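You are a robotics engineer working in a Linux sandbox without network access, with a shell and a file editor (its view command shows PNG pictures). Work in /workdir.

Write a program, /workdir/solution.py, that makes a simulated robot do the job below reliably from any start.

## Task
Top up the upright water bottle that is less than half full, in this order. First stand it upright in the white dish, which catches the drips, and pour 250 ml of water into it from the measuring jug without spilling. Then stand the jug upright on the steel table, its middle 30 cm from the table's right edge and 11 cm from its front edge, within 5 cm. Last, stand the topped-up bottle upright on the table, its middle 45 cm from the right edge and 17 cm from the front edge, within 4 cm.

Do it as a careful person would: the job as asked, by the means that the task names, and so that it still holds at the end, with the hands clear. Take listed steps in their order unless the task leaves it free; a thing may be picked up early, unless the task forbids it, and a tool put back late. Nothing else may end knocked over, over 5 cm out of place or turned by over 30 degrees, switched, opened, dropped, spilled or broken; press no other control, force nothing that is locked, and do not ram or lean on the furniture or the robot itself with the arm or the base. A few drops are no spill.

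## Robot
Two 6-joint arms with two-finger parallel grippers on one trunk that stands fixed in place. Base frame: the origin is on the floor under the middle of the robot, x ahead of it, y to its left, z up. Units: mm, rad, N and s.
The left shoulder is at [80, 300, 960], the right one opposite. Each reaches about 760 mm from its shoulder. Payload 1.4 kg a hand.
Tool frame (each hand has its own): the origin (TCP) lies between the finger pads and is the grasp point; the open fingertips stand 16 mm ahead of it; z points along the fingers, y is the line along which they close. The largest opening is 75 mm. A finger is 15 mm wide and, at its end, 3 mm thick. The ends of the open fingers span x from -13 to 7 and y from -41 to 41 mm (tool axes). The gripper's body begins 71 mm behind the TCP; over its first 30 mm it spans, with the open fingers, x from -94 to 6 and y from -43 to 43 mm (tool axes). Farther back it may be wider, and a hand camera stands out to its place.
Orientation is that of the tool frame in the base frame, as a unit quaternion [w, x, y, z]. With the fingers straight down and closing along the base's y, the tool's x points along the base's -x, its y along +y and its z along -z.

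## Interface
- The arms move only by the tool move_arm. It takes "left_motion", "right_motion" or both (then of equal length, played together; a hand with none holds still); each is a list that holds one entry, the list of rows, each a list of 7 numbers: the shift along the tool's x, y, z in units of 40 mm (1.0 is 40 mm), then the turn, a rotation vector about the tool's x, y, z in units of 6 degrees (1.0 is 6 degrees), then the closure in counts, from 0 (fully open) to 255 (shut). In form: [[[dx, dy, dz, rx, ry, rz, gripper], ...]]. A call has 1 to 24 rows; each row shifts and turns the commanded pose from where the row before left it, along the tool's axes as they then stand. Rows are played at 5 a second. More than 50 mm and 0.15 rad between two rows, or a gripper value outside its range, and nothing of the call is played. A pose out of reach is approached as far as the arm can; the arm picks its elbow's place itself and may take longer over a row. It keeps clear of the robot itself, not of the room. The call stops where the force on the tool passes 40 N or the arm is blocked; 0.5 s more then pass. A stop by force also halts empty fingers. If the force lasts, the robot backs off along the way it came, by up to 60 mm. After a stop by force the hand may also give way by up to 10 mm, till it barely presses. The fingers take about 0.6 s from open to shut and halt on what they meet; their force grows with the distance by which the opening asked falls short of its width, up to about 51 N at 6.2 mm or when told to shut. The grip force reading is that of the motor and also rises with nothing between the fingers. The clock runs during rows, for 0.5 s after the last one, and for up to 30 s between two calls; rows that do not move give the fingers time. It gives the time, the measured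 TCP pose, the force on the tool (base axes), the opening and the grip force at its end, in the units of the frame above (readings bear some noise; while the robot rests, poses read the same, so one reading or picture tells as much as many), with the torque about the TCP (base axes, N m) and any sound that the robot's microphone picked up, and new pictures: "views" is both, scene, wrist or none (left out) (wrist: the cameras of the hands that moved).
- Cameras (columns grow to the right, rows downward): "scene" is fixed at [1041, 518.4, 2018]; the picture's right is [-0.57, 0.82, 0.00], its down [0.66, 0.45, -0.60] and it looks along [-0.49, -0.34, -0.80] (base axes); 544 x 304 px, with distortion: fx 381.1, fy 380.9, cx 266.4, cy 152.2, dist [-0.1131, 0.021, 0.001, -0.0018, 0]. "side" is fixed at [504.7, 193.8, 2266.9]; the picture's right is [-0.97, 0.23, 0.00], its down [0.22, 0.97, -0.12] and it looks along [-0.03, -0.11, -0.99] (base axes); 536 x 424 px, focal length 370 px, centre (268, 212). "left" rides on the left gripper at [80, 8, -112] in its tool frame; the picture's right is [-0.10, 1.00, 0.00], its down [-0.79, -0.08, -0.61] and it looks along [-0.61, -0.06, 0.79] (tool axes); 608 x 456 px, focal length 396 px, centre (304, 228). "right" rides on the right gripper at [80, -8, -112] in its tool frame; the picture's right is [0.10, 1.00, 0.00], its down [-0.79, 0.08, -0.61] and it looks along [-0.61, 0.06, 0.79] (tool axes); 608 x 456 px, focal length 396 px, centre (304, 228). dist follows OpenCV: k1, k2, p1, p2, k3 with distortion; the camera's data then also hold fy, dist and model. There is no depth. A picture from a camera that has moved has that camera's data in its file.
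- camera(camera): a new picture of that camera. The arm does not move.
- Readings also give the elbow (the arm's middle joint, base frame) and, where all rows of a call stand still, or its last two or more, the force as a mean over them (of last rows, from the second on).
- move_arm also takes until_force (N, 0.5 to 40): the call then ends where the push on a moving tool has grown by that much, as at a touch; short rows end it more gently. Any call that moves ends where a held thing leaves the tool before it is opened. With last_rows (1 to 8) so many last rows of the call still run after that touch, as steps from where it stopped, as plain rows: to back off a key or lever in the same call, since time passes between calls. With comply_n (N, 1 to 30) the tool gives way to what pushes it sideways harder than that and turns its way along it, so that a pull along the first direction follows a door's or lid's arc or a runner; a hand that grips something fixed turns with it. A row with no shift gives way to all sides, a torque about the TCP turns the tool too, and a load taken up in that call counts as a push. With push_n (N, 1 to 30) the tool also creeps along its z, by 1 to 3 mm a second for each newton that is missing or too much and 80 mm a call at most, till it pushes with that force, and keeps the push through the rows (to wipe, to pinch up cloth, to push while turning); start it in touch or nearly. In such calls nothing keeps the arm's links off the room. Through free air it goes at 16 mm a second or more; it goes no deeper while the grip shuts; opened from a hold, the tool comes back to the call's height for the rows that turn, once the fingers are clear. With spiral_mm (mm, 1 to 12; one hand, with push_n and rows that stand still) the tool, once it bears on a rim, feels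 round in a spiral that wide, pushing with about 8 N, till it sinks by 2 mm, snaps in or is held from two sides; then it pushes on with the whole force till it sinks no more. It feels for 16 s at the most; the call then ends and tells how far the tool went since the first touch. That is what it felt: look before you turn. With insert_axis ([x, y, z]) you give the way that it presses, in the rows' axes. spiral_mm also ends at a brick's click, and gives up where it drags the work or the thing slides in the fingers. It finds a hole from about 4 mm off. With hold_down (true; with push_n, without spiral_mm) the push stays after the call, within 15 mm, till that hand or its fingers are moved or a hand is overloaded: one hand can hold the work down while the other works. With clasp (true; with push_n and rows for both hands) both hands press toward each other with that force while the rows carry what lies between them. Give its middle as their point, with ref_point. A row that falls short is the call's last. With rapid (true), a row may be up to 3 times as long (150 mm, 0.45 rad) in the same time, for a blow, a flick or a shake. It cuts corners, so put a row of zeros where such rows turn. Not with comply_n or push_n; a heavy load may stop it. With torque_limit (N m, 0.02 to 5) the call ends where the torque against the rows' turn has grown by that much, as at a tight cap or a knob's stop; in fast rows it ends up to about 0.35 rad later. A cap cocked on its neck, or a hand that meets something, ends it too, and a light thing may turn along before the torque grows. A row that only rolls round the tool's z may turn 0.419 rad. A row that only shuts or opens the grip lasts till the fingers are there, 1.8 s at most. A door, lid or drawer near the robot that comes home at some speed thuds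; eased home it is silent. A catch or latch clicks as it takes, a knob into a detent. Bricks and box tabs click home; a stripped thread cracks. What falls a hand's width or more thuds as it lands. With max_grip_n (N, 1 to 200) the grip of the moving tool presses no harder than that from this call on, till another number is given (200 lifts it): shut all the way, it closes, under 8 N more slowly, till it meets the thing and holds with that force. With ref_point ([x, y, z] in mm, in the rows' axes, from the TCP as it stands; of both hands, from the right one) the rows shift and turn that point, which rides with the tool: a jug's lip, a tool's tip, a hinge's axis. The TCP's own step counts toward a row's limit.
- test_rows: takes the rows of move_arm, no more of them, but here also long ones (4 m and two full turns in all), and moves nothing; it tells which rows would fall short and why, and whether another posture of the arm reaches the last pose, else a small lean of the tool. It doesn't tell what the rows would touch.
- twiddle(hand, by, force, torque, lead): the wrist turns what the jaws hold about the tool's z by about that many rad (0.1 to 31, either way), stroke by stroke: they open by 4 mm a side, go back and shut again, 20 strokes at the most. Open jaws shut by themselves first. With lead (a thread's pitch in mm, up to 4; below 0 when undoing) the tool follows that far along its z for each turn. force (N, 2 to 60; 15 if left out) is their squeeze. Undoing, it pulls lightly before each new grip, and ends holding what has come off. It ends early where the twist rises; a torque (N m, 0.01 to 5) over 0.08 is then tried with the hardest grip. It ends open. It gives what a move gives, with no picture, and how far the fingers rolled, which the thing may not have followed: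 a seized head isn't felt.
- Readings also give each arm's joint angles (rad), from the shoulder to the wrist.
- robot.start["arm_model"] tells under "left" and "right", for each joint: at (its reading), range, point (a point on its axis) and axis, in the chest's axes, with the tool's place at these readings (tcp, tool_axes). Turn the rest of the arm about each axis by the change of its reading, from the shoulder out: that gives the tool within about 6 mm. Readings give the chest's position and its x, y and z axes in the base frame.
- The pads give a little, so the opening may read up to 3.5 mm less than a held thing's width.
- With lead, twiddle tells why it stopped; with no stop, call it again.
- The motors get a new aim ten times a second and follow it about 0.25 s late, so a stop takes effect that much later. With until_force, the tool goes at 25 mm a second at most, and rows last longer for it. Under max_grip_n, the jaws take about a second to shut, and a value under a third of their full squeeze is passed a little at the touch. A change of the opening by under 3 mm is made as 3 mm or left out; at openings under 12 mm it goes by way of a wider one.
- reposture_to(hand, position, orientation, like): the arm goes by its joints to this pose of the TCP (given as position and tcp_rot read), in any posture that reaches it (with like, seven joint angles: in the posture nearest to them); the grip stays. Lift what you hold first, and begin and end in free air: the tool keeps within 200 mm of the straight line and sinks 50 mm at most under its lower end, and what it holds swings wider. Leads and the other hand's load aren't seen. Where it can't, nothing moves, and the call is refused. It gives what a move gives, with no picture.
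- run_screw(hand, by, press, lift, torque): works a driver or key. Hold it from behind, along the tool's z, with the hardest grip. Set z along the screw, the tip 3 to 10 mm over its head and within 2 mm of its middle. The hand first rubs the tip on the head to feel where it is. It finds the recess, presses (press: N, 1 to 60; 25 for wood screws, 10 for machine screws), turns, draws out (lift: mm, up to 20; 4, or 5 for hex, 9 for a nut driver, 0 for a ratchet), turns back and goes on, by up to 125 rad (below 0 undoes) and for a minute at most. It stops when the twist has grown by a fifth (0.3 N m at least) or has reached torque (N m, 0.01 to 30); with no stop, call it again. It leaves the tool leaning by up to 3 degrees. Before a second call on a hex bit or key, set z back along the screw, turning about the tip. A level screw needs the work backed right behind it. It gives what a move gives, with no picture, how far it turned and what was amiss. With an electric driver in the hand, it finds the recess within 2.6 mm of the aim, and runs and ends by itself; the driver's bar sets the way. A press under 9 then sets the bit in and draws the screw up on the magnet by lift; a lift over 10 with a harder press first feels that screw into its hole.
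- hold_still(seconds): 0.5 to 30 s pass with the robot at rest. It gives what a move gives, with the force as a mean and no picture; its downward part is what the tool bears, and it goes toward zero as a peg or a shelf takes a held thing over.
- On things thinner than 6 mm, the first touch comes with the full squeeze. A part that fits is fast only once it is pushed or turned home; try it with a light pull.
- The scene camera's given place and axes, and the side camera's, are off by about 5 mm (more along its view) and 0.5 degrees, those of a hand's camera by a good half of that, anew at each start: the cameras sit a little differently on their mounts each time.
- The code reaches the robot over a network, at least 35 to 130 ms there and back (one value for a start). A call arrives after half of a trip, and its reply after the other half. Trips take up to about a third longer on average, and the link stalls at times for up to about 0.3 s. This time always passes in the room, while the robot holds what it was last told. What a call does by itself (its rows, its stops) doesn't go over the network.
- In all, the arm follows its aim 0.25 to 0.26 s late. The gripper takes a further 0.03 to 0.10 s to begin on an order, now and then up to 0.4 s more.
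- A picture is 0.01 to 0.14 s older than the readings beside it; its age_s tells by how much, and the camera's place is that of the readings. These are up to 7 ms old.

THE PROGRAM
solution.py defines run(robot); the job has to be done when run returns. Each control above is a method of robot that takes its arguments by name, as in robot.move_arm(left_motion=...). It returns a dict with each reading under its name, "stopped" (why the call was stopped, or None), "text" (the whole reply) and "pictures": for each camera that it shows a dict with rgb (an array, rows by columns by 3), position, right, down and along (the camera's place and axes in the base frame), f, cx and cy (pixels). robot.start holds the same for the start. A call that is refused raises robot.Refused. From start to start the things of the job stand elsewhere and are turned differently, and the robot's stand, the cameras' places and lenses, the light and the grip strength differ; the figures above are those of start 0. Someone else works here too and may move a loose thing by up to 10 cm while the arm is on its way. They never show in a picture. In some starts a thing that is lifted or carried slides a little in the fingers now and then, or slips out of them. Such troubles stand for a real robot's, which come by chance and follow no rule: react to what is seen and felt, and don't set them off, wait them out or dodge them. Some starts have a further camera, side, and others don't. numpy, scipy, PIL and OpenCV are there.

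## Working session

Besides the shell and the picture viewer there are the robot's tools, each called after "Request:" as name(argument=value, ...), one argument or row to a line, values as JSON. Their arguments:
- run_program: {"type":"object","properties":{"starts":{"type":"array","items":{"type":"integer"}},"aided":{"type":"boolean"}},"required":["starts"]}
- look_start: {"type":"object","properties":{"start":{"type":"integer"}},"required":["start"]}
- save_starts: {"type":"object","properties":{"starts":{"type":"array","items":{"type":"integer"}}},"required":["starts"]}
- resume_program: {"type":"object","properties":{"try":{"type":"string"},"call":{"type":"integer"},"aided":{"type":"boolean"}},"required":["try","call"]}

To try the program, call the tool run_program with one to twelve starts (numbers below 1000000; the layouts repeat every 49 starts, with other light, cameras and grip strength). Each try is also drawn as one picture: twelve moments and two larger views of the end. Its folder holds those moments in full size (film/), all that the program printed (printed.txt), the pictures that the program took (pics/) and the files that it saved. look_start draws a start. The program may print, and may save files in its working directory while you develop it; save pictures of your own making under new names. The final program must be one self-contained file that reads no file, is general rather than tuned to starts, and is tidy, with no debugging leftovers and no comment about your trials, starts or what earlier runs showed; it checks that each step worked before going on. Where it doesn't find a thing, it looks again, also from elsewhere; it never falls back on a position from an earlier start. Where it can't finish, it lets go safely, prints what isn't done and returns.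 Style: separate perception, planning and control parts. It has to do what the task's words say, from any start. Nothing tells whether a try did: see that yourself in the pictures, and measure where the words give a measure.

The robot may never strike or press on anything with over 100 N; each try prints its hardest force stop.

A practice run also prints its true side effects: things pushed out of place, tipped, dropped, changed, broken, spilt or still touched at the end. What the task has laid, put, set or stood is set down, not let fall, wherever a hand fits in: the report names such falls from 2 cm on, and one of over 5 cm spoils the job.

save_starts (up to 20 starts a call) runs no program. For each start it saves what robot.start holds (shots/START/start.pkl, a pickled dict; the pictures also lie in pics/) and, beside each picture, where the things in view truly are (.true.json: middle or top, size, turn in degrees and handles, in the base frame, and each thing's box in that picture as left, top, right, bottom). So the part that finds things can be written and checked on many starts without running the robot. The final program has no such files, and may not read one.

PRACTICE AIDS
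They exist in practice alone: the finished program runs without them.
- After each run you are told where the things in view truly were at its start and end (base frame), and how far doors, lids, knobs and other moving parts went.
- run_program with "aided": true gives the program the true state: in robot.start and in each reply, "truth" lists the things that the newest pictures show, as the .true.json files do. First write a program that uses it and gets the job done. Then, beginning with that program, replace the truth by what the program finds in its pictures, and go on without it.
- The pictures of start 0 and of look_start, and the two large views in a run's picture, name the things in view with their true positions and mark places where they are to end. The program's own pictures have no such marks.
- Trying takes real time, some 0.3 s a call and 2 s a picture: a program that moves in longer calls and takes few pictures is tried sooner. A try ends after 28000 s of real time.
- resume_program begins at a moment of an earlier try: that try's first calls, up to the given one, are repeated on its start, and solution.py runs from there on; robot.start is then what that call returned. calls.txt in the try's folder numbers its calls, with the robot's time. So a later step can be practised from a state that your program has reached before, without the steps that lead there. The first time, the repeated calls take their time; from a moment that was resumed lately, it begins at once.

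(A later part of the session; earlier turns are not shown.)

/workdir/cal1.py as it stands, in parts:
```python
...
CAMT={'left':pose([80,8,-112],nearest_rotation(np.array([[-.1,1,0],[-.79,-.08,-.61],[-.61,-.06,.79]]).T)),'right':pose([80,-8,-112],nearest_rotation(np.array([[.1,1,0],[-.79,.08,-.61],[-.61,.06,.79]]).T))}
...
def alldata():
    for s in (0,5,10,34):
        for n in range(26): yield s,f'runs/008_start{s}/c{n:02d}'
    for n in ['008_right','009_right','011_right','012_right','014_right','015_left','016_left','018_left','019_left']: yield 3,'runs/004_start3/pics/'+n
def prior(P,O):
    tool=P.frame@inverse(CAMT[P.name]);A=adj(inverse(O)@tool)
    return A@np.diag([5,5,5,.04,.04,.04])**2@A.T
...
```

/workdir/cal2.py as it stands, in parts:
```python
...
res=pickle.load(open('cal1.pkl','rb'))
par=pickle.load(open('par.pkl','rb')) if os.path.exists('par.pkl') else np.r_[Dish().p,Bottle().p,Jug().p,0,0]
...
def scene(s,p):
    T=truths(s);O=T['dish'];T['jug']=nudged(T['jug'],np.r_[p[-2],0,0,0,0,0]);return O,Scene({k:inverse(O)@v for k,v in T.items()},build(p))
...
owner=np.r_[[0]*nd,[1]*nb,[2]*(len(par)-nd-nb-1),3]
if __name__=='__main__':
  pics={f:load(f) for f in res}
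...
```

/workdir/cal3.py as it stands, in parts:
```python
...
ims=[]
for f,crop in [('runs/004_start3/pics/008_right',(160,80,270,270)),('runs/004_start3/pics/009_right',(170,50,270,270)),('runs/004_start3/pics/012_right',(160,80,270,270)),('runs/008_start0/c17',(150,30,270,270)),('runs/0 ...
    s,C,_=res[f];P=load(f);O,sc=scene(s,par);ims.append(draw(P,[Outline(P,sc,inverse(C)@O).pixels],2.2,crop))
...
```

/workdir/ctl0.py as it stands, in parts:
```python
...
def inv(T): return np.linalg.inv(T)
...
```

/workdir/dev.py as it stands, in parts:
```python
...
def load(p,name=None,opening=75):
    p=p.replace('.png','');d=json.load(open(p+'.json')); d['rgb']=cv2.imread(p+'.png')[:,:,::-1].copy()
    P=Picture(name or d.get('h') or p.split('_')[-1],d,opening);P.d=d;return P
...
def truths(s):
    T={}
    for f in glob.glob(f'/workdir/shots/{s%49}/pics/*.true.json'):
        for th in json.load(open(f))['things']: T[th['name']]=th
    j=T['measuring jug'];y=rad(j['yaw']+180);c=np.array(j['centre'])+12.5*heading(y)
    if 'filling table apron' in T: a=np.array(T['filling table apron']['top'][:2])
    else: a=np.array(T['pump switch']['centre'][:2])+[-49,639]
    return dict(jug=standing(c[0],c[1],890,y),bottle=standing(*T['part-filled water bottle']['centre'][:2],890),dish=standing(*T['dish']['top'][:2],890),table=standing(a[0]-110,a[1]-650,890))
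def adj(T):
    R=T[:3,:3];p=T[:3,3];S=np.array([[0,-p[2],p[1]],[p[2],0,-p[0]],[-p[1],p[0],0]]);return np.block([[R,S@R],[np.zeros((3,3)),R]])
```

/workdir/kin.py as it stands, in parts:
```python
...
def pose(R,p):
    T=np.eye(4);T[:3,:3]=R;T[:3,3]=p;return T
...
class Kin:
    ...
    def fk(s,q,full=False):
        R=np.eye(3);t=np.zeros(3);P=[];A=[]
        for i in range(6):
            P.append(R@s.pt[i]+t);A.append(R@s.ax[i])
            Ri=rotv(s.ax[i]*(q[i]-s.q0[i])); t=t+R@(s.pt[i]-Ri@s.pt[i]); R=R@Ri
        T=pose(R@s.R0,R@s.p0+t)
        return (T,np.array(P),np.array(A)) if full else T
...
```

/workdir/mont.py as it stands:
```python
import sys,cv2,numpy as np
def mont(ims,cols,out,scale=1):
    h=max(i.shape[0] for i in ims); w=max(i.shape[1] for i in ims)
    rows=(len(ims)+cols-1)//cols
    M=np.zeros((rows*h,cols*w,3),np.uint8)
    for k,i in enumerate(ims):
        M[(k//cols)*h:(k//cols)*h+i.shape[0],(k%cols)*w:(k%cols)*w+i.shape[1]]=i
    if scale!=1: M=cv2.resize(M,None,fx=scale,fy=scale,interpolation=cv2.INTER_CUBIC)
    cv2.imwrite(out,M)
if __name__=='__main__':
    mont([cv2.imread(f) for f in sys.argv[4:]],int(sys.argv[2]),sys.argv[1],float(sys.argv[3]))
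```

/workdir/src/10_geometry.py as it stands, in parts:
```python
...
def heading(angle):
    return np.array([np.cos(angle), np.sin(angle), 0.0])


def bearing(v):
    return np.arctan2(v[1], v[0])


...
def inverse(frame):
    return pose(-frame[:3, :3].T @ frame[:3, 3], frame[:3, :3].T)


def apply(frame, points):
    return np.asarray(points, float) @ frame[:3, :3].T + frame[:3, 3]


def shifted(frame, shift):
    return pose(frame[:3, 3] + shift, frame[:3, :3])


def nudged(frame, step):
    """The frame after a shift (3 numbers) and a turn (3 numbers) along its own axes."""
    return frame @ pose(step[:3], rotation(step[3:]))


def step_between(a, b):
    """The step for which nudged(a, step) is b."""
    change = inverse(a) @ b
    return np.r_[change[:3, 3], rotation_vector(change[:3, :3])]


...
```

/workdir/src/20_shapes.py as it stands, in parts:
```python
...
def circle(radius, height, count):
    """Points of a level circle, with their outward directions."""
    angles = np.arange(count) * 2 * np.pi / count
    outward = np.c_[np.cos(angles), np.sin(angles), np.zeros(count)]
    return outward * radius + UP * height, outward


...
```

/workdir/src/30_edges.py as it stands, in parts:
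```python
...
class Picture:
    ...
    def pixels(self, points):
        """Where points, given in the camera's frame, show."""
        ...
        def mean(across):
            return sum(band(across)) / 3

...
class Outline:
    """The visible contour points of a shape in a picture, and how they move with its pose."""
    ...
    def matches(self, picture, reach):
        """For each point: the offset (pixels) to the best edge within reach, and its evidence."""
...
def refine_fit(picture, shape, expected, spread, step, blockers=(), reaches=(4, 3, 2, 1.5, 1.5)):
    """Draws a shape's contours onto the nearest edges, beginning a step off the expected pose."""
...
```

View /workdir/v/a.png

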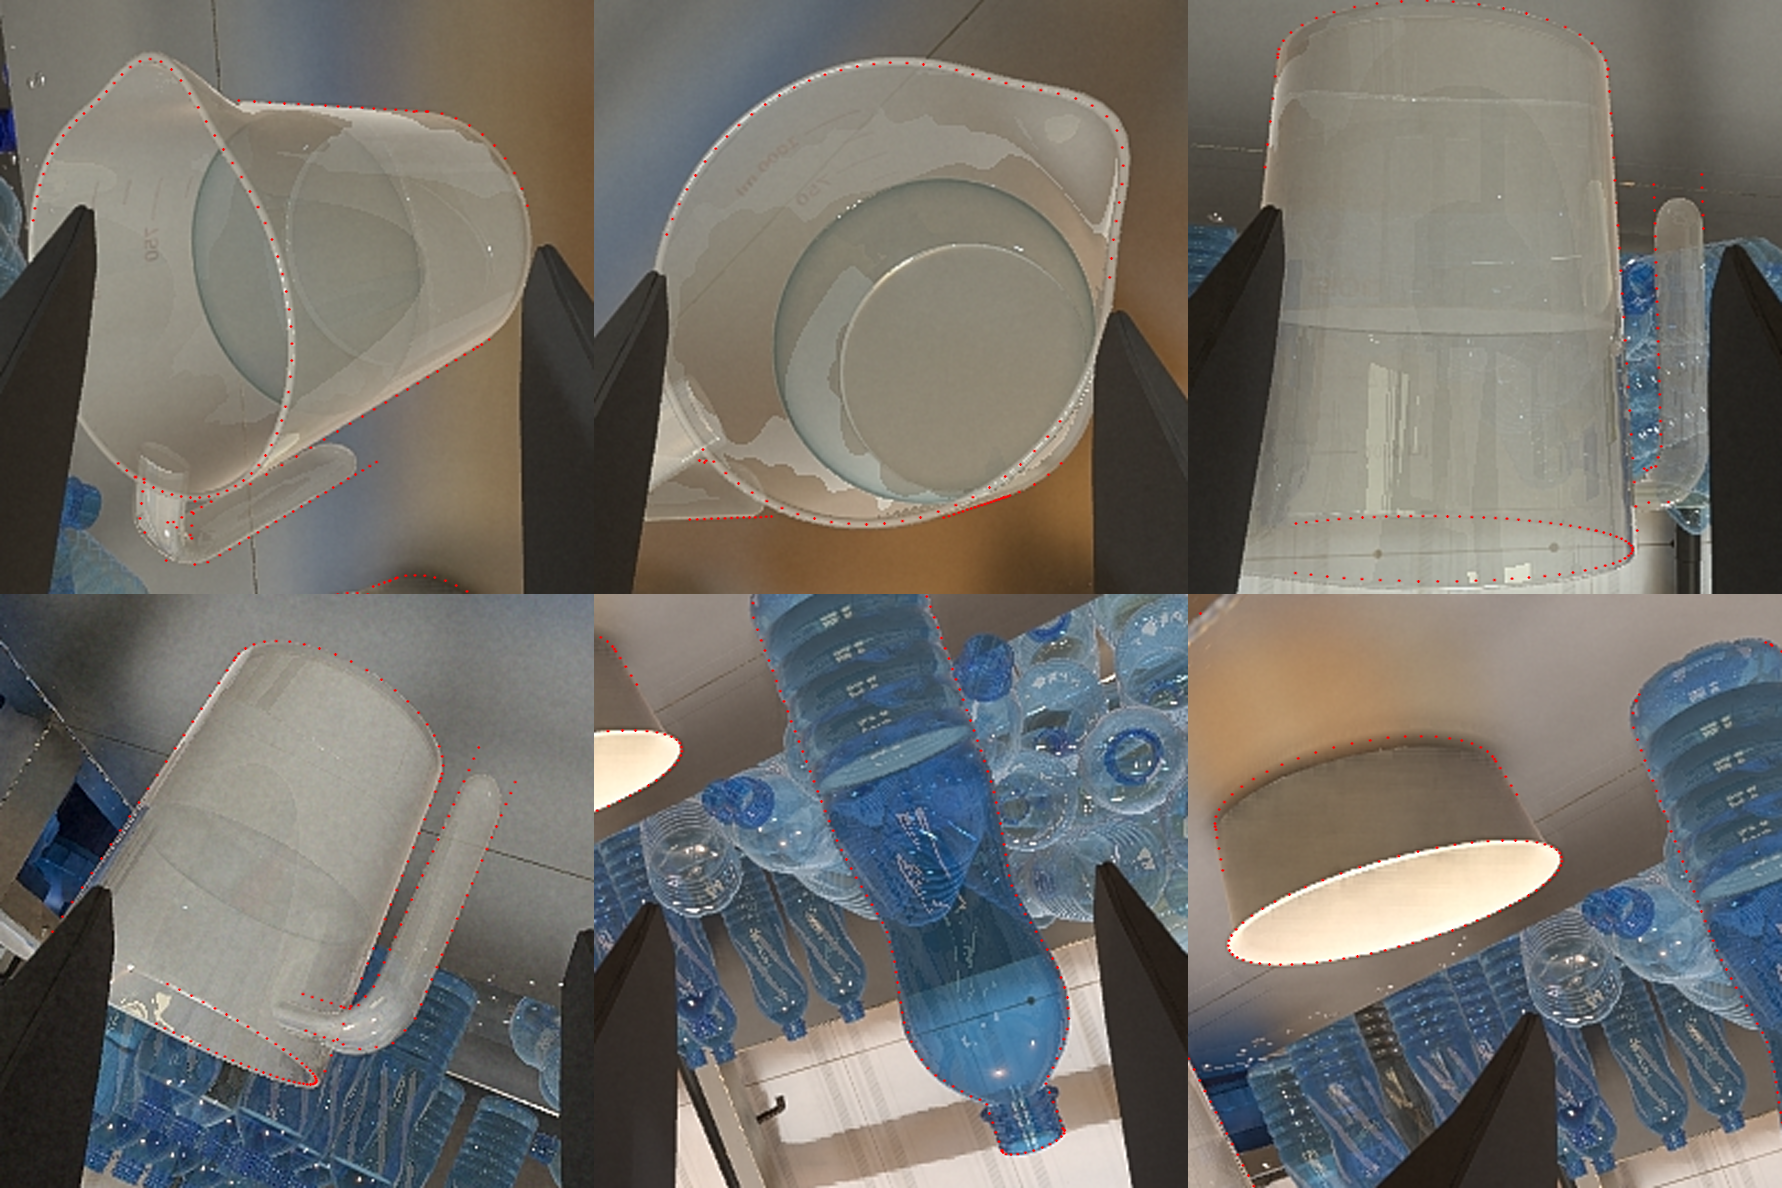

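```bash
cd /workdir; cat > cal4.py <<'E'
from cal2 import *
def rect(f,name,fun,us,vs,s,grid=10):
    st,C,_=res[f];P=load(f);T=truths(st)[name]
    if name=='jug': T=nudged(T,np.r_[par[-2],0,0,0,0,0])
    T=shifted(T,[0,0,1.7]);eye=(inverse(T)@C)[:3,3]
    U,V=np.meshgrid(np.arange(us[0],us[1],1/s),np.arange(vs[1],vs[0],-1/s));X=fun(U,V,eye)
    uv=P.pixels(apply(inverse(C)@T,X)).astype(np.float32);im=cv2.remap(P.rgb[:,:,::-1].copy(),uv,None,cv2.INTER_CUBIC)
    for u in range(int(np.ceil(us[0]/grid))*grid,us[1],grid):
        for v in range(int(np.ceil(vs[0]/grid))*grid,vs[1],grid):
            cv2.circle(im,(int((u-us[0])*s),int((vs[1]-v)*s)),1,(0,0,255),-1)
            if u==int(np.ceil(us[0]/grid))*grid: cv2.putText(im,str(v),(0,int((vs[1]-v)*s)+4),0,.35,(0,255,255))
    print(f,eye);return im
plane=lambda U,V,e:np.stack([U,0*U,V],-1)
def facing(U,V,e): h=heading(bearing(e)+np.pi/2);return U[...,None]*h+V[...,None]*UP
def unwrap(U,V,e): r=50+V*9/141;a=U/55;return np.stack([r*np.cos(a),r*np.sin(a),V],-1)
if __name__=='__main__':
  R='runs/004_start3/pics/'
  a=[rect(R+'012_right','jug',plane,(-110,-30),(20,155),5),rect('runs/008_start0/c05','bottle',facing,(-40,40),(110,245),5),rect(R+'018_left','bottle',facing,(-40,40),(-5,130),5),rect(R+'008_right','jug',unwrap,(20,120),(15,150),5)]
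  cv2.imwrite('v/a.png',np.hstack(a))
E
python3 cal4.py
```

```text
runs/004_start3/pics/012_right [ 109.34 -241.61  103.71]
runs/008_start0/c05 [-319.68  112.46  131.87]
runs/004_start3/pics/018_left [-230.07  133.63  118.09]
runs/004_start3/pics/008_right [  98.7  -185.92  298.66]
```

View /workdir/v/a.png

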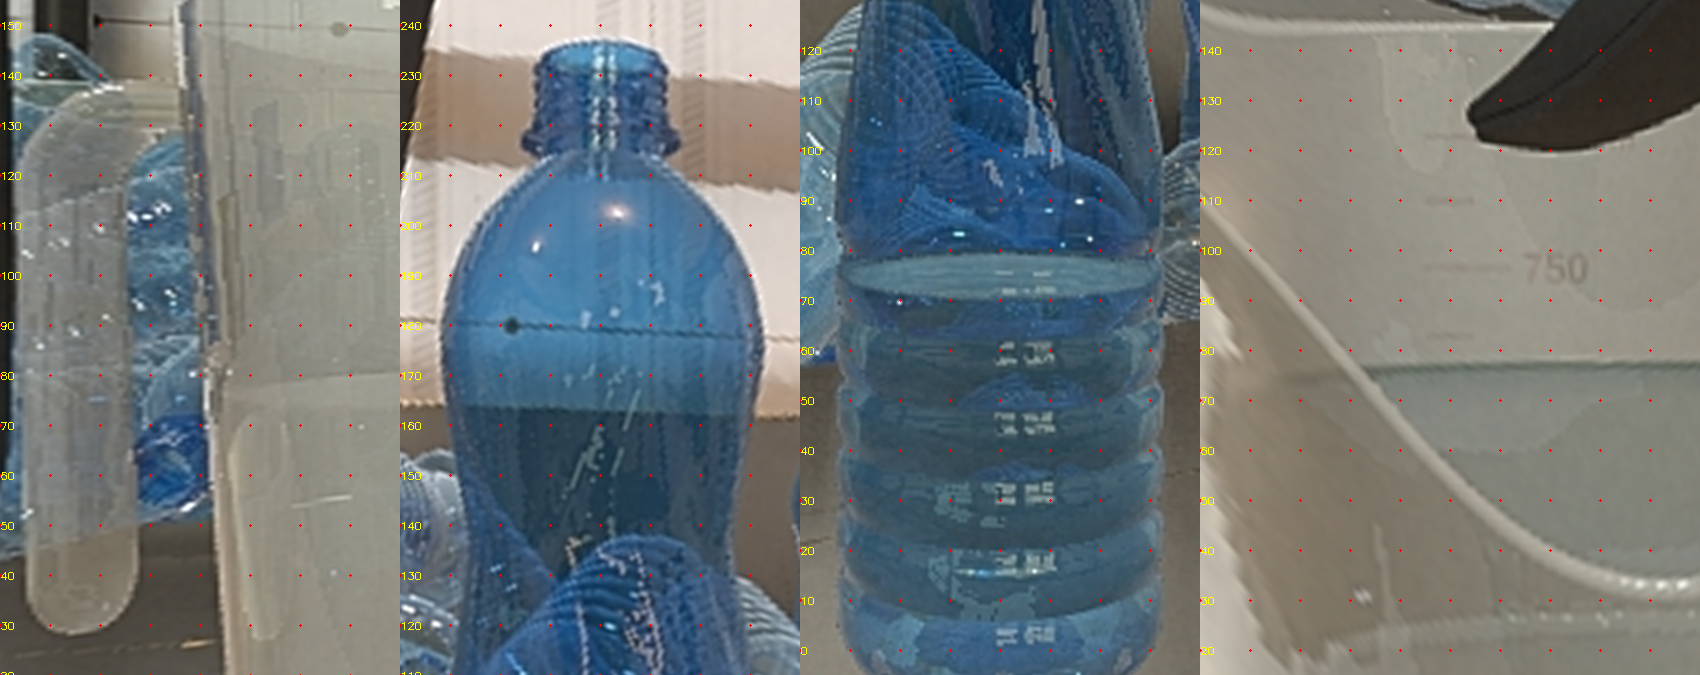

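```bash
cd /workdir
cat > cal5.py <<'E'
from cal2 import *
import kin
from scipy.optimize import least_squares
def info(f):
    s,C,_=res[f];P=load(f);O,sc=scene(s,par);F=refine_fit(P,sc,inverse(C)@O,prior(P,O)*9,np.zeros(6),reaches=(2,1.5))
    C=O@inverse(F.frame);A=adj(inverse(O)@C);return shifted(C,[0,0,-1.7]),A.T@F.information@A,P
D={}
for f,(s,C,sc) in res.items():
    if s==3 or sc<.28: continue
    C,I,P=info(f);D.setdefault((s,P.name),[]).append((C,I,P.frame,np.array(P.d['q']),np.array(P.d['qc']),np.array(P.d['qprev']),np.array(P.d['T'])))
pickle.dump(D,open('cal5.pkl','wb'))
for k,v in list(D.items())[:3]:
    print(k)
    for C,I,C0,q,qc,qp,T in v:
        M=inverse(T)@C0;e=step_between(T,C@inverse(M));sd=np.sqrt(np.diag(np.linalg.inv(I)))
        print(e[:3].round(1),np.degrees(e[3:]).round(1),'sd',sd[:3].max().round(1),np.degrees(sd[3:].max()).round(2),q,np.degrees(qc-q).round(1))
print(M,CAMT[k[1]])
E
python3 cal5.py
```

```text
(0, 'left')
[ 1.3  3.2 -0.8] [-0.5  2.6 -1.9] sd 1.1 0.19 [-0.02  0.08  1.93  0.59  0.82  0.47] [-0.3  0.3  0.4 -0.5 -0.5  0.5]
[11.4  2.9  5.1] [2.  3.2 0.1] sd 1.2 0.2 [ 0.21 -0.35  2.26  0.18  1.42 -0.42] [-0.1 -0.5  0.4 -0.1 -0.1 -0.3]
[ 4.4 -6.7  4.6] [2.9 0.2 2.3] sd 2.8 0.32 [ 0.58 -0.59  2.14  0.49  1.99 -1.4 ] [ 0.2 -0.4 -0.5  0.4  0.3 -0.3]
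[4.6 9.5 3.6] [-1.8  3.   2.4] sd 5.3 0.71 [ 0.67 -0.28  1.5   1.28  2.02  0.72] [ 0.1 -0.  -0.2  0.2  0.3  0.3]
[ 1.4  1.3 -0.7] [ 0.4  2.4 -1.8] sd 2.7 0.32 [-0.17 -0.3   1.77  1.28  0.85  0.24] [-0.4 -0.4  0.5 -0.1 -1.  -0.7]
[12.1  5.5  7.3] [1.3 3.6 2. ] sd 1.4 0.23 [ 0.52 -0.39  2.26  0.21  1.87 -0.13] [ 0.1 -0.5  0.5 -0.7  0.  -0.4]
[ 5.7 -1.8  5. ] [ 2.3 -0.9 -1.7] sd 1.0 0.17 [ 0.    0.25  1.31  0.9   0.91 -1.59] [-0.1  0.7 -0.6  0.5 -0.7 -0.6]
[7.8 4.8 4.8] [1.1 3.2 1.7] sd 2.6 0.34 [ 0.45 -0.05  1.26  1.25  1.82 -0.09] [ 0.3 -0.4 -0.1  0.4  0.6  0.3]
[12.9 -5.1  8.7] [3.4 1.1 0.7] sd 1.5 0.2 [ 0.49 -0.4   2.2   0.29  1.6  -1.06] [ 0.1 -0.5  0.5 -0.3 -0.7 -0.3]
[11.4 -0.3  4.9] [2.6 1.8 0.9] sd 2.0 0.23 [ 0.49 -0.39  1.86  0.87  1.61 -0.75] [-0.1  0.  -0.4  0.4  0.1  0.2]
[ 3.5  4.2 -1.2] [ 2.   1.6 -1.8] sd 1.3 0.23 [ 0.02  0.11  1.64  0.88  0.81 -0.73] [-0.1  0.4 -0.6  0.3 -0.8  0.3]
[0.2 6.9 0.8] [-0.7  2.5 -2. ] sd 1.5 0.23 [ 0.   -0.23  2.07  0.53  0.82  0.59] [-0.2 -0.3  0.   0.1  0.2  0.1]
[ 1.4  3.3 -1.4] [ 2.2 -0.1 -2.4] sd 1.0 0.16 [-0.03  0.57  1.08  1.29  0.73 -1.32] [-0.2  0.8 -0.7  0.4 -0.5 -0.4]
(0, 'right')
[-5.4  3.1 10.5] [-2.  -0.7 -1.2] sd 1.0 0.15 [ 0.54  0.16  1.2   1.18  1.96 -1.79] [ 0.4  0.6 -0.6  0.   0.7 -0.4]
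[1.6 7.5 7.3] [-2.4  0.7 -0.9] sd 1.2 0.22 [ 0.69  0.08  1.81  0.4   1.74 -1.39] [ 0.4 -1.1  0.6 -0.4 -0.1  0.4]
[-3.  -5.6  9.1] [ 1.5  1.9 -1.5] sd 1.2 0.23 [0.71 0.07 1.56 1.04 1.93 0.84] [ 0.3 -0.2 -0.4  0.5  0.5  0.5]
[-3.6  3.5  7.3] [-2.1  1.6 -0.3] sd 3.3 0.35 [ 0.38 -0.58  1.84  0.99  1.48 -0.95] [-0.1 -0.1  0.2 -0.3 -0.1 -0.3]
[-2.3 -1.9  9.4] [ 1.3  1.2 -1.7] sd 1.5 0.26 [0.68 0.21 1.39 1.33 2.35 0.8 ] [ 0.1  0.6 -0.5  0.2  0.4  0.6]
[-9.6 -6.4  9.4] [2.4 0.2 0.1] sd 2.2 0.3 [ 0.39 -0.59  2.24  0.41  1.2   1.78] [ 0.2 -0.3  0.4 -0.5  0.2  0.6]
[-0.6 -2.9  7.5] [-0.6  2.3  0.8] sd 0.8 0.19 [ 0.29  0.16  1.81  0.43  0.93 -0.21] [-0.2  0.6 -0.5  0.3 -0.5 -0.4]
[-5.   1.1  5.8] [-0.2  1.6  1.5] sd 1.5 0.19 [-0.05 -0.15  1.88  0.81  0.66 -0.3 ] [-0.3 -0.3  0.2  0.5 -0.6 -0.3]
[-4.1 -6.1  8.6] [ 2.   1.6 -1. ] sd 1.5 0.23 [ 0.57 -0.38  1.89  0.92  1.74  1.05] [ 0.3 -0.2  0.3  0.4  0.2  0.4]
[ 3.1 -1.9  4.8] [1.2 0.6 1.2] sd 2.7 0.35 [-0.16 -0.43  1.84  1.13  0.99  0.97] [-0.2 -0.3 -0.3  0.4 -0.4 -0.3]
[-11.6  -4.4   8.1] [ 1.9 -0.1  0.8] sd 1.7 0.27 [ 0.21 -0.19  2.28 -0.03  0.92  1.75] [ 0.1  0.2  0.5 -0.1 -0.4  0.1]
[ 0.  -7.4 10.4] [ 1.2  2.1 -0.9] sd 1.2 0.22 [0.68 0.43 1.09 0.94 1.68 0.57] [ 0.2  0.5 -0.4  0.2  0.5 -0.5]
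[-7.4  4.2 10.5] [-1.7 -1.  -1.2] sd 1.2 0.15 [ 0.47 -0.22  1.52  1.03  1.9  -1.81] [-0.4 -0.3 -0.   0.2  0.  -0.5]
(5, 'left')
[ 9.2 -0.6  8.1] [ 3.2  3.4 -0.2] sd 1.2 0.22 [ 0.38 -0.2   2.22  0.04  1.22 -0.9 ] [ 0.1  0.4  0.3 -0.3 -0.5 -0.3]
[-5.3  2.6  7.6] [-2.6  0.1 -2.9] sd 2.8 0.41 [-0.2  -0.29  2.12  0.48  0.64  1.35] [-0.4 -0.6 -0.3  0.2 -0.3  0.3]
[ -0.6 -10.8  10.8] [4.6 1.  1.4] sd 1.9 0.27 [ 0.56 -0.18  2.1   0.17  1.51 -1.64] [ 0.2 -0.6  0.3 -0.1  0.2 -0.2]
[ 0.1 -4.1 10.9] [3.2 2.5 1.3] sd 2.1 0.27 [ 0.38 -0.12  1.62  0.82  1.62 -0.97] [-0.5  0.2  0.  -0.1 -0.1  0.2]
[-1.8 -4.3 11.3] [ 3.3  1.5 -1.2] sd 2.8 0.3 [-0.13 -0.45  2.12  0.41  0.96 -1.37] [-0.5 -0.5  0.7 -0.8 -0.5 -0.5]
[3.  7.2 6.6] [ 1.8  4.1 -0. ] sd 1.4 0.22 [ 0.45  0.44  1.    1.17  1.34 -0.49] [-0.1  0.9 -0.9  0.9 -0.1  0.1]
[-10.   -6.9   8.5] [3.6 0.2 2.7] sd 2.9 0.33 [ 0.41 -0.58  2.14  0.35  1.84 -1.7 ] [-0.3 -0.6  1.  -1.1  0.3 -0.4]
[ 1.   4.1 13.3] [0.2 3.5 3.4] sd 1.6 0.25 [ 0.69  0.08  1.47  0.86  2.17 -0.1 ] [ 0.   0.3 -0.3  0.2  0.1  0.2]
[-3.7  5.1  7.5] [-0.2  4.  -1.3] sd 2.8 0.32 [ 0.18 -0.11  1.62  1.02  0.93 -0.12] [-0.5 -0.5  0.5 -0.3 -0.9 -0.6]
[-6.8 11.5 13.8] [-4.4 -0.1  1.4] sd 2.4 0.3 [ 0.82 -0.08  1.59  0.93  1.77  1.42] [ 0.3  0.1  0.  -0.7  0.4  0.3]
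[-7.8  9.5 14.7] [-4.2 -0.9  2.5] sd 3.8 0.43 [ 0.74 -0.55  1.78  0.96  1.86  1.78] [-0.4 -0.3  0.7  0.   0.1  0.3]
[[  -0.1    -0.79   -0.61   80.15]
 [   1.     -0.08   -0.06    8.84]
 [   0.     -0.61    0.79 -111.53]
 [   0.      0.      0.      1.  ]] [[  -0.1    -0.79   -0.61   80.  ]
 [   1.     -0.08   -0.06    8.  ]
 [  -0.     -0.61    0.79 -112.  ]
 [   0.      0.      0.      1.  ]]
```

```bash
cd /workdir; cat > cal6.py <<'E'
from dev import *
import kin
from scipy.optimize import least_squares
D=pickle.load(open('cal5.pkl','rb'))
KK={h:kin.Kin(pickle.load(open('shots/0/start.pkl','rb'))['arm_model'][h]) for h in HANDS}
def grav(k,q):
    T,P,A=k.fk(q,True);cs=[((P[1]+P[2])/2,1.2,2),((P[2]+P[3])/2,1.0,3),((P[3]+P[4])/2,.45,4),(P[5],.4,5),(apply(T,[-30,0,-100]),.75,6)]
    tau=np.zeros(6)
    for c,m,n in cs: tau[:n]+=-np.cross(A,c-P)[:n,2]*m*9.81/1000
    return tau
def model(feats,sig,verbose=False):
    out=[];R=[]
    for (s,h),v in D.items():
        k=KK[h];rows=[];ys=[];Ws=[]
        for C,I,C0,q,qc,qp,T in v:
            e=step_between(C0,C);F,P,A=k.fk(q,True);Jc=np.r_[(np.cross(A,C0[:3,3]-P)@C0[:3,:3]).T,(A@C0[:3,:3]).T]
            tau=grav(k,q);f={'off':np.ones(6),'tau':tau,'sgn':np.tanh(tau/.1)*[0,1,1,1,1,1],'fr':np.sign(qc-q),'q':q-[.3,0,1.7,.7,1.57,0],'sin':np.sin(q),'cos':np.cos(q)}
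            B=adj(inverse(C0)@pose(P[0]))
            rows.append(np.hstack([Jc*f[n] if n in f else (np.eye(6) if n=='mount' else B) for n in feats]));ys.append(e);Ws.append(np.linalg.inv(np.linalg.inv(I)+np.diag([.7,.7,.7,.001,.001,.001])**2))
        S=np.concatenate([sig[n] for n in feats]);H=np.diag(1/S**2)+sum(a.T@w@a for a,w in zip(rows,Ws));x=np.linalg.solve(H,sum(a.T@w@y for a,w,y in zip(rows,Ws,ys)))
        for a,w,y in zip(rows,Ws,ys):
            x1=np.linalg.solve(H-a.T@w@a,H@x-a.T@w@y);r=y-a@x1;R.append(np.r_[r[:3],np.degrees(r[3:]),r@w@r])
        if verbose: print(s,h,*[f"{n} {(np.degrees(x[6*i:6*i+6]) if n not in('mount','base') else np.r_[x[6*i:6*i+3],np.degrees(x[6*i+3:6*i+6])]).round(1)}" for i,n in enumerate(feats)])
    R=np.array(R);print(feats,'LOO rms',np.sqrt((R[:,:6]**2).mean(0)),'chi2 med',np.median(R[:,6]).round(1))
o=np.ones(6)
sig={'off':o*.03,'tau':np.array([.001,.002,.003,.015,.015,.015]),'sgn':o*.01,'fr':o*.005,'q':o*.015,'mount':np.array([3,3,3,.006,.006,.006]),'base':np.array([2,2,2,.005,.005,.005]),'sin':o*.01,'cos':o*.01}
for fs in (['off','mount'],['off','mount','tau'],['off','mount','sgn'],['off','mount','fr'],['off','mount','q'],['off','mount','base'],['off','mount','tau','sgn'],['off','mount','tau','q'],['off','mount','tau','sgn','q']): model(fs,sig)
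model(['off','mount','tau'],sig,True);model(['off','mount','tau','sgn'],sig,True)
E
python3 cal6.py
```

```text
['off', 'mount'] LOO rms [3.18 3.02 2.45 0.39 0.37 0.26] chi2 med 34.8
['off', 'mount', 'tau'] LOO rms [2.87 2.89 2.39 0.4  0.42 0.28] chi2 med 24.0
['off', 'mount', 'sgn'] LOO rms [3.28 3.03 2.47 0.4  0.4  0.27] chi2 med 36.4
['off', 'mount', 'fr'] LOO rms [3.12 2.93 2.37 0.37 0.39 0.25] chi2 med 27.6
['off', 'mount', 'q'] LOO rms [2.8  2.82 2.11 0.39 0.45 0.31] chi2 med 23.4
['off', 'mount', 'base'] LOO rms [2.02 2.11 1.91 0.34 0.33 0.22] chi2 med 16.5
['off', 'mount', 'tau', 'sgn'] LOO rms [2.91 2.89 2.42 0.4  0.42 0.29] chi2 med 26.0
['off', 'mount', 'tau', 'q'] LOO rms [2.77 2.88 2.15 0.4  0.45 0.32] chi2 med 24.8
['off', 'mount', 'tau', 'sgn', 'q'] LOO rms [2.79 2.87 2.16 0.4  0.46 0.32] chi2 med 26.7
0 left off [-0.8  2.7 -4.8  4.1 -1.1 -1.2] mount [ 3.6 -3.4 -0.  -0.1  0.  -0.1] tau [ 0.  -0.1  0.3  0.1 -0.1  0.9]
0 right off [-0.4  1.2 -2.7  2.1 -0.6 -0.8] mount [-0.7  0.9  8.5  0.3 -0.1 -0.1] tau [0.  0.  0.2 0.4 0.  0.4]
5 left off [-0.5  2.5 -3.4  3.2 -0.  -1.5] mount [ 3.7  2.2  7.5  0.3  0.  -0.1] tau [ 0.  -0.   0.2  0.4 -0.5 -0.1]
5 right off [-0.5  2.4 -3.   2.9 -0.4 -3.1] mount [ 1.8 -3.4  6.3  0.3 -0.  -0.2] tau [ 0.  -0.1  0.2  0.3 -0.4  0.8]
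10 left off [-0.   0.9 -1.7  1.3 -0.3 -1.6] mount [ 0.1 -1.2  2.7 -0.4 -0.   0. ] tau [0.  0.  0.1 0.5 0.2 0.9]
10 right off [-0.3  3.  -2.6  3.9  2.6  1.6] mount [1.  2.1 4.5 0.1 0.2 0.3] tau [ 0.  -0.1  0.   0.6 -0.7  0.2]
34 left off [ 0.5  2.7 -4.4  4.1  2.5 -2.5] mount [-0.7 -1.6  5.   0.2 -0.2 -0. ] tau [ 0.  -0.1  0.2  0.5  0.2  0.3]
34 right off [-1.3  2.  -3.6  3.9 -2.  -2.2] mount [-1.7 -2.1  5.9  0.   0.1  0. ] tau [ 0.  -0.   0.2  0.4 -0.1 -0.4]
['off', 'mount', 'tau'] LOO rms [2.87 2.89 2.39 0.4  0.42 0.28] chi2 med 24.0
0 left off [-0.8  2.4 -4.4  3.8 -1.2 -1.2] mount [ 3.6 -3.5  0.  -0.1  0.  -0.1] tau [ 0.  -0.1  0.4  0.1 -0.1  0.1] sgn [ 0.   0.3 -0.5  0.4 -0.   0.2]
0 right off [-0.4  1.1 -2.5  1.9 -0.6 -0.8] mount [-0.7  0.9  8.5  0.3 -0.1 -0.1] tau [ 0.  -0.   0.2  0.4 -0.1 -0.1] sgn [ 0.   0.1 -0.3  0.2  0.   0.1]
5 left off [-0.5  2.2 -2.8  3.   0.  -1.5] mount [ 3.9  2.1  7.9  0.2 -0.1 -0.1] tau [ 0.  -0.   0.2  0.3 -2.6  0.1] sgn [ 0.   0.2 -0.3  0.3  0.6  0. ]
5 right off [-0.5  2.2 -2.7  2.6 -0.4 -3.1] mount [ 1.8 -3.5  6.4  0.3 -0.  -0.2] tau [ 0.  -0.1  0.2  0.3 -1.2  0.1] sgn [ 0.   0.2 -0.3  0.3  0.2  0.1]
10 left off [-0.1  0.8 -1.6  1.2 -0.3 -1.6] mount [ 0.1 -1.4  2.9 -0.4 -0.   0. ] tau [ 0.   0.   0.1  0.5 -0.2  0. ] sgn [ 0.   0.1 -0.2  0.1  0.1  0.2]
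10 right off [-0.3  2.7 -2.5  3.7  2.5  1.6] mount [0.9 1.9 4.9 0.1 0.2 0.3] tau [ 0.  -0.1  0.   0.6 -2.3  0.2] sgn [ 0.   0.3 -0.3  0.4  0.5  0. ]
34 left off [ 0.5  2.4 -4.   3.7  2.5 -2.5] mount [-0.6 -1.7  5.   0.2 -0.2 -0. ] tau [ 0.  -0.1  0.2  0.5 -0.1  0. ] sgn [ 0.   0.3 -0.4  0.4  0.1  0.1]
34 right off [-1.3  1.8 -3.2  3.5 -2.  -2.2] mount [-1.6 -2.1  5.9  0.   0.1  0. ] tau [ 0.  -0.   0.2  0.4 -0.7  0.3] sgn [ 0.   0.2 -0.4  0.4  0.2 -0.1]
['off', 'mount', 'tau', 'sgn'] LOO rms [2.91 2.89 2.42 0.4  0.42 0.29] chi2 med 26.0
```

```bash
cd /workdir; cat >> cal6.py <<'E'
print()
sig['base']=np.array([5,5,5,.008,.008,.008]);sig['off']=o*.06
for fs in (['off','mount','base'],['off','mount','base','fr'],['off','mount','base','tau'],['off','mount','base','q'],['off','mount','base','tau','fr']): model(fs,sig)
model(['off','mount','base','tau','fr'],sig,True)
model(['off','mount','base'],sig,True)
E
python3 cal6.py | tail -23
```

```text
['off', 'mount', 'base'] LOO rms [1.95 2.16 1.94 0.34 0.33 0.21] chi2 med 13.7
['off', 'mount', 'base', 'fr'] LOO rms [2.05 2.18 1.91 0.31 0.33 0.21] chi2 med 11.7
['off', 'mount', 'base', 'tau'] LOO rms [2.03 2.12 1.95 0.33 0.34 0.22] chi2 med 14.3
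['off', 'mount', 'base', 'q'] LOO rms [2.05 2.13 1.92 0.33 0.36 0.22] chi2 med 13.5
['off', 'mount', 'base', 'tau', 'fr'] LOO rms [2.08 2.13 1.9  0.32 0.34 0.21] chi2 med 11.8
0 left off [-0.4  0.3 -0.5  3.4 -1.2 -0.8] mount [ 1.9 -0.7 -1.8  0.1  0.1 -0. ] base [12.7  0.9  0.1  0.  -0.6  0. ] tau [ 0.   0.   0.1  0.2  0.3 -0.1] fr [ 0.  -0.   0.  -0.  -0.  -0.1]
0 right off [-0.1  0.4 -0.5  2.1 -0.7 -0.3] mount [-0.4  1.2  6.9  0.2 -0.  -0. ] base [ 8.2 -1.2 -0.1 -0.2 -0.9 -0. ] tau [0.  0.  0.1 0.3 0.5 0.6] fr [-0.1  0.  -0.  -0.  -0.2 -0.1]
5 left off [-0.5  0.7  0.6  2.5 -0.2 -1.1] mount [ 4.   3.7  3.1  0.2 -0.1 -0.2] base [11.1 -3.1  5.7  0.3 -0.7  0. ] tau [ 0.   0.1  0.1  0.1  0.8 -0.2] fr [-0.2 -0.   0.2  0.1  0.   0.1]
5 right off [-0.4  1.2 -1.5  2.6 -0.3 -3.1] mount [ 2.3 -2.8  4.8  0.3 -0.  -0.1] base [ 5.7  2.3  1.1  0.2 -0.1 -0. ] tau [ 0.  -0.   0.1  0.3 -0.1 -0.2] fr [-0.1 -0.  -0.   0.  -0.1 -0.1]
10 left off [-0.1 -0.7  0.5  0.9 -0.4 -1.6] mount [-0.7  0.9 -0.5 -0.3 -0.   0. ] base [ 8.1 -2.8  0.5 -0.1 -0.1  0. ] tau [0.  0.1 0.1 0.4 0.5 0.7] fr [-0.1 -0.   0.   0.1 -0.  -0. ]
10 right off [0.4 0.9 0.5 4.2 2.6 2.5] mount [ 0.7  6.3 -2.6  0.2  0.3  0.2] base [16.4  2.1 -3.9  0.  -0.8  0. ] tau [ 0.  -0.  -0.1  0.1  0.7 -0.2] fr [-0.1  0.  -0.  -0.2 -0.  -0.1]
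34 left off [ 0.7  0.1 -0.5  3.6  2.4 -2.6] mount [-1.6 -0.1  2.4  0.2 -0.1  0. ] base [11.7 -2.2  1.3 -0.1  0.  -0. ] tau [ 0.   0.1  0.   0.6  0.9 -0.4] fr [-0.1 -0.  -0.1  0.   0.  -0.1]
34 right off [-0.5  0.1 -1.2  3.1 -1.9 -1.5] mount [ 0.7  0.7  3.6  0.2  0.  -0. ] base [11.7 -2.9 -0.7 -0.  -0.5 -0. ] tau [ 0.   0.   0.2  0.5  0.7 -0.5] fr [-0.1 -0.  -0.   0.   0.1 -0.1]
['off', 'mount', 'base', 'tau', 'fr'] LOO rms [2.08 2.13 1.9  0.32 0.34 0.21] chi2 med 11.8
0 left off [-0.4  0.4 -0.   3.5 -1.2 -0.7] mount [ 1.8  0.4 -3.9  0.   0.1 -0. ] base [13.8  0.5 -0.9  0.2 -0.4  0. ]
0 right off [-0.2  0.5 -0.4  2.4 -0.8 -0.1] mount [-0.3  2.   5.6  0.1 -0.  -0. ] base [ 7.9 -2.1 -1.6 -0.6 -0.4 -0. ]
5 left off [-0.4  0.5  0.7  3.1 -0.4 -0.7] mount [ 3.8  4.5  2.6  0.2 -0.2 -0.2] base [13.9 -1.8  2.2  0.8 -0.6  0. ]
5 right off [-0.4  0.4  0.3  2.6 -0.2 -3.2] mount [ 1.9 -2.1  4.4  0.4 -0.  -0.1] base [ 8.   4.2  1.6  0.3 -0.  -0. ]
10 left off [ 0.1  0.1 -0.3  1.8 -0.2 -1.5] mount [-0.6  1.2 -1.4 -0.4 -0.   0. ] base [ 6.7 -2.1 -2.   0.   0.1 -0. ]
10 right off [0.3 0.5 0.1 4.1 2.5 2.5] mount [ 1.1  6.7 -3.2  0.1  0.3  0.2] base [16.5  1.2 -4.  -0.3 -0.5  0. ]
34 left off [ 0.7  0.3 -1.   4.4  2.5 -2.5] mount [-1.9  1.3  0.3  0.1 -0.   0. ] base [11.8 -3.2 -1.1  0.   0.4 -0. ]
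34 right off [-0.5  0.7 -0.2  3.5 -2.  -1.3] mount [ 0.1  0.9  2.8  0.1  0.  -0. ] base [11.2 -4.4 -1.3 -0.3 -0.5 -0. ]
['off', 'mount', 'base'] LOO rms [1.95 2.16 1.94 0.34 0.33 0.21] chi2 med 13.7
```

```bash
cd /workdir; cat > cal7.py <<'E'
from cal2 import *
G={}
for f,(s,C,sc0) in res.items():
    if sc0<.3: continue
    P=load(f);O,sc=scene(s,par);E=inverse(C)@O
    F=refine_fit(P,sc,E,prior(P,O)*25,np.zeros(6),reaches=(2,2));o=Outline(P,sc,F.frame);off,ev=o.matches(P,2.5);w=ev**2/(1+(off/1.2)**2)**2
    A=np.einsum('nkc,nc->nk',o.flow,o.normals);d=o.pixels-P.centre;r2=((d/P.focal)**2).sum(1)
    Bm=np.c_[(d*o.normals).sum(1)*.01,(d*o.normals).sum(1)*r2*.01,o.normals]
    Haa=A.T@(A*w[:,None])+np.linalg.inv(prior(P,O))*.03;Hab=A.T@(Bm*w[:,None]);S=np.linalg.solve(Haa,np.c_[Hab,A.T@(w*off)])
    for key in ((s,P.name),'all'):
        H,g=G.setdefault(key,[np.eye(4)*1e-3,np.zeros(4)]);H+=Bm.T@(Bm*w[:,None])-Hab.T@S[:,:-1];g+=Bm.T@(w*off)-Hab.T@S[:,-1]
for k,(H,g) in G.items(): print(k,np.linalg.solve(H,g),np.sqrt(np.diag(np.linalg.inv(H)))*.6)
E
python3 cal7.py; python3 - <<'E'
from dev import *
import kin
for s in (0,5):
  for h,r in (('left',range(0,13,3)),('right',range(13,26,3))):
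    k=kin.Kin(pickle.load(open(f'shots/{s}/start.pkl','rb'))['arm_model'][h])
    for n in r:
        d=json.load(open(f'runs/008_start{s}/c{n:02d}.json'));e=step_between(np.array(d['T']),k.fk(d['q']));print(e[:3].round(1),np.degrees(e[3:]).round(1),end='|')
    print()
E
```

```text
(0, 'left') [-0.11 -0.19 -1.64  0.5 ] [0.15 0.14 0.42 0.52]
all [ 0.03 -0.12 -0.4   0.36] [0.04 0.05 0.12 0.18]
(0, 'right') [ 0.05 -0.13  0.11  1.  ] [0.13 0.13 0.39 0.46]
(5, 'left') [-0.02 -0.8   0.33  0.81] [0.14 0.23 0.48 0.58]
(5, 'right') [ 0.16 -0.17 -0.06  1.05] [0.11 0.11 0.27 0.58]
(10, 'left') [-0.57  0.12  0.21  0.4 ] [0.24 0.14 0.52 0.57]
(10, 'right') [ 0.29  0.07 -0.87 -0.44] [0.18 0.15 0.39 0.59]
(34, 'left') [ 0.04  0.04 -0.73 -0.32] [0.19 0.16 0.42 0.43]
(34, 'right') [0.14 0.04 0.62 0.25] [0.1  0.15 0.38 0.52]
(3, 'right') [-0.72  0.06 -0.68 -0.84] [0.37 0.28 0.96 1.35]
(3, 'left') [-0.06 -0.1  -1.33  0.6 ] [0.44 0.4  1.49 1.2 ]
[ 0.1 -0.   0. ] [-0.   0.   0.1]|[ 0.1  0.1 -0.2] [ 0.   0.1 -0. ]|[-0.3  0.3 -0.2] [-0.1  0.   0. ]|[-0.1 -0.1 -0.5] [-0. -0. -0.]|[ 0.  -0.4  0. ] [-0.  -0.  -0.1]|
[ 0.4  0.1 -0.4] [-0.1  0.1  0.1]|[-0.1 -0.  -0.1] [ 0.1 -0.   0. ]|[-0.9  0.1 -0.4] [ 0.  -0.2 -0.1]|[ 0.1  0.1 -0.3] [-0.1 -0.  -0.1]|[0.4 0.4 0.3] [-0.1  0.1  0. ]|
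[ 0.3  0.2 -0.1] [-0.  0. -0.]|[-0.5 -0.   0.3] [ 0.  -0.1  0.1]|[-0.5 -0.2 -0.3] [-0.1 -0.1  0. ]|[ 0.3 -0.1 -0.4] [ 0.1  0.  -0. ]|[ 0.1 -0.3 -0.4] [ 0.1 -0.  -0. ]|
[-0.2 -0.1 -0.1] [-0.  -0.1 -0. ]|[-0.1 -0.1  0. ] [-0.  -0.  -0.1]|[-0.2  0.2 -0.1] [-0.  0.  0.]|[ 0.1 -0.1 -0.3] [-0.  0. -0.]|[-0.2 -0.1 -0.3] [-0.  -0.1 -0. ]|
```

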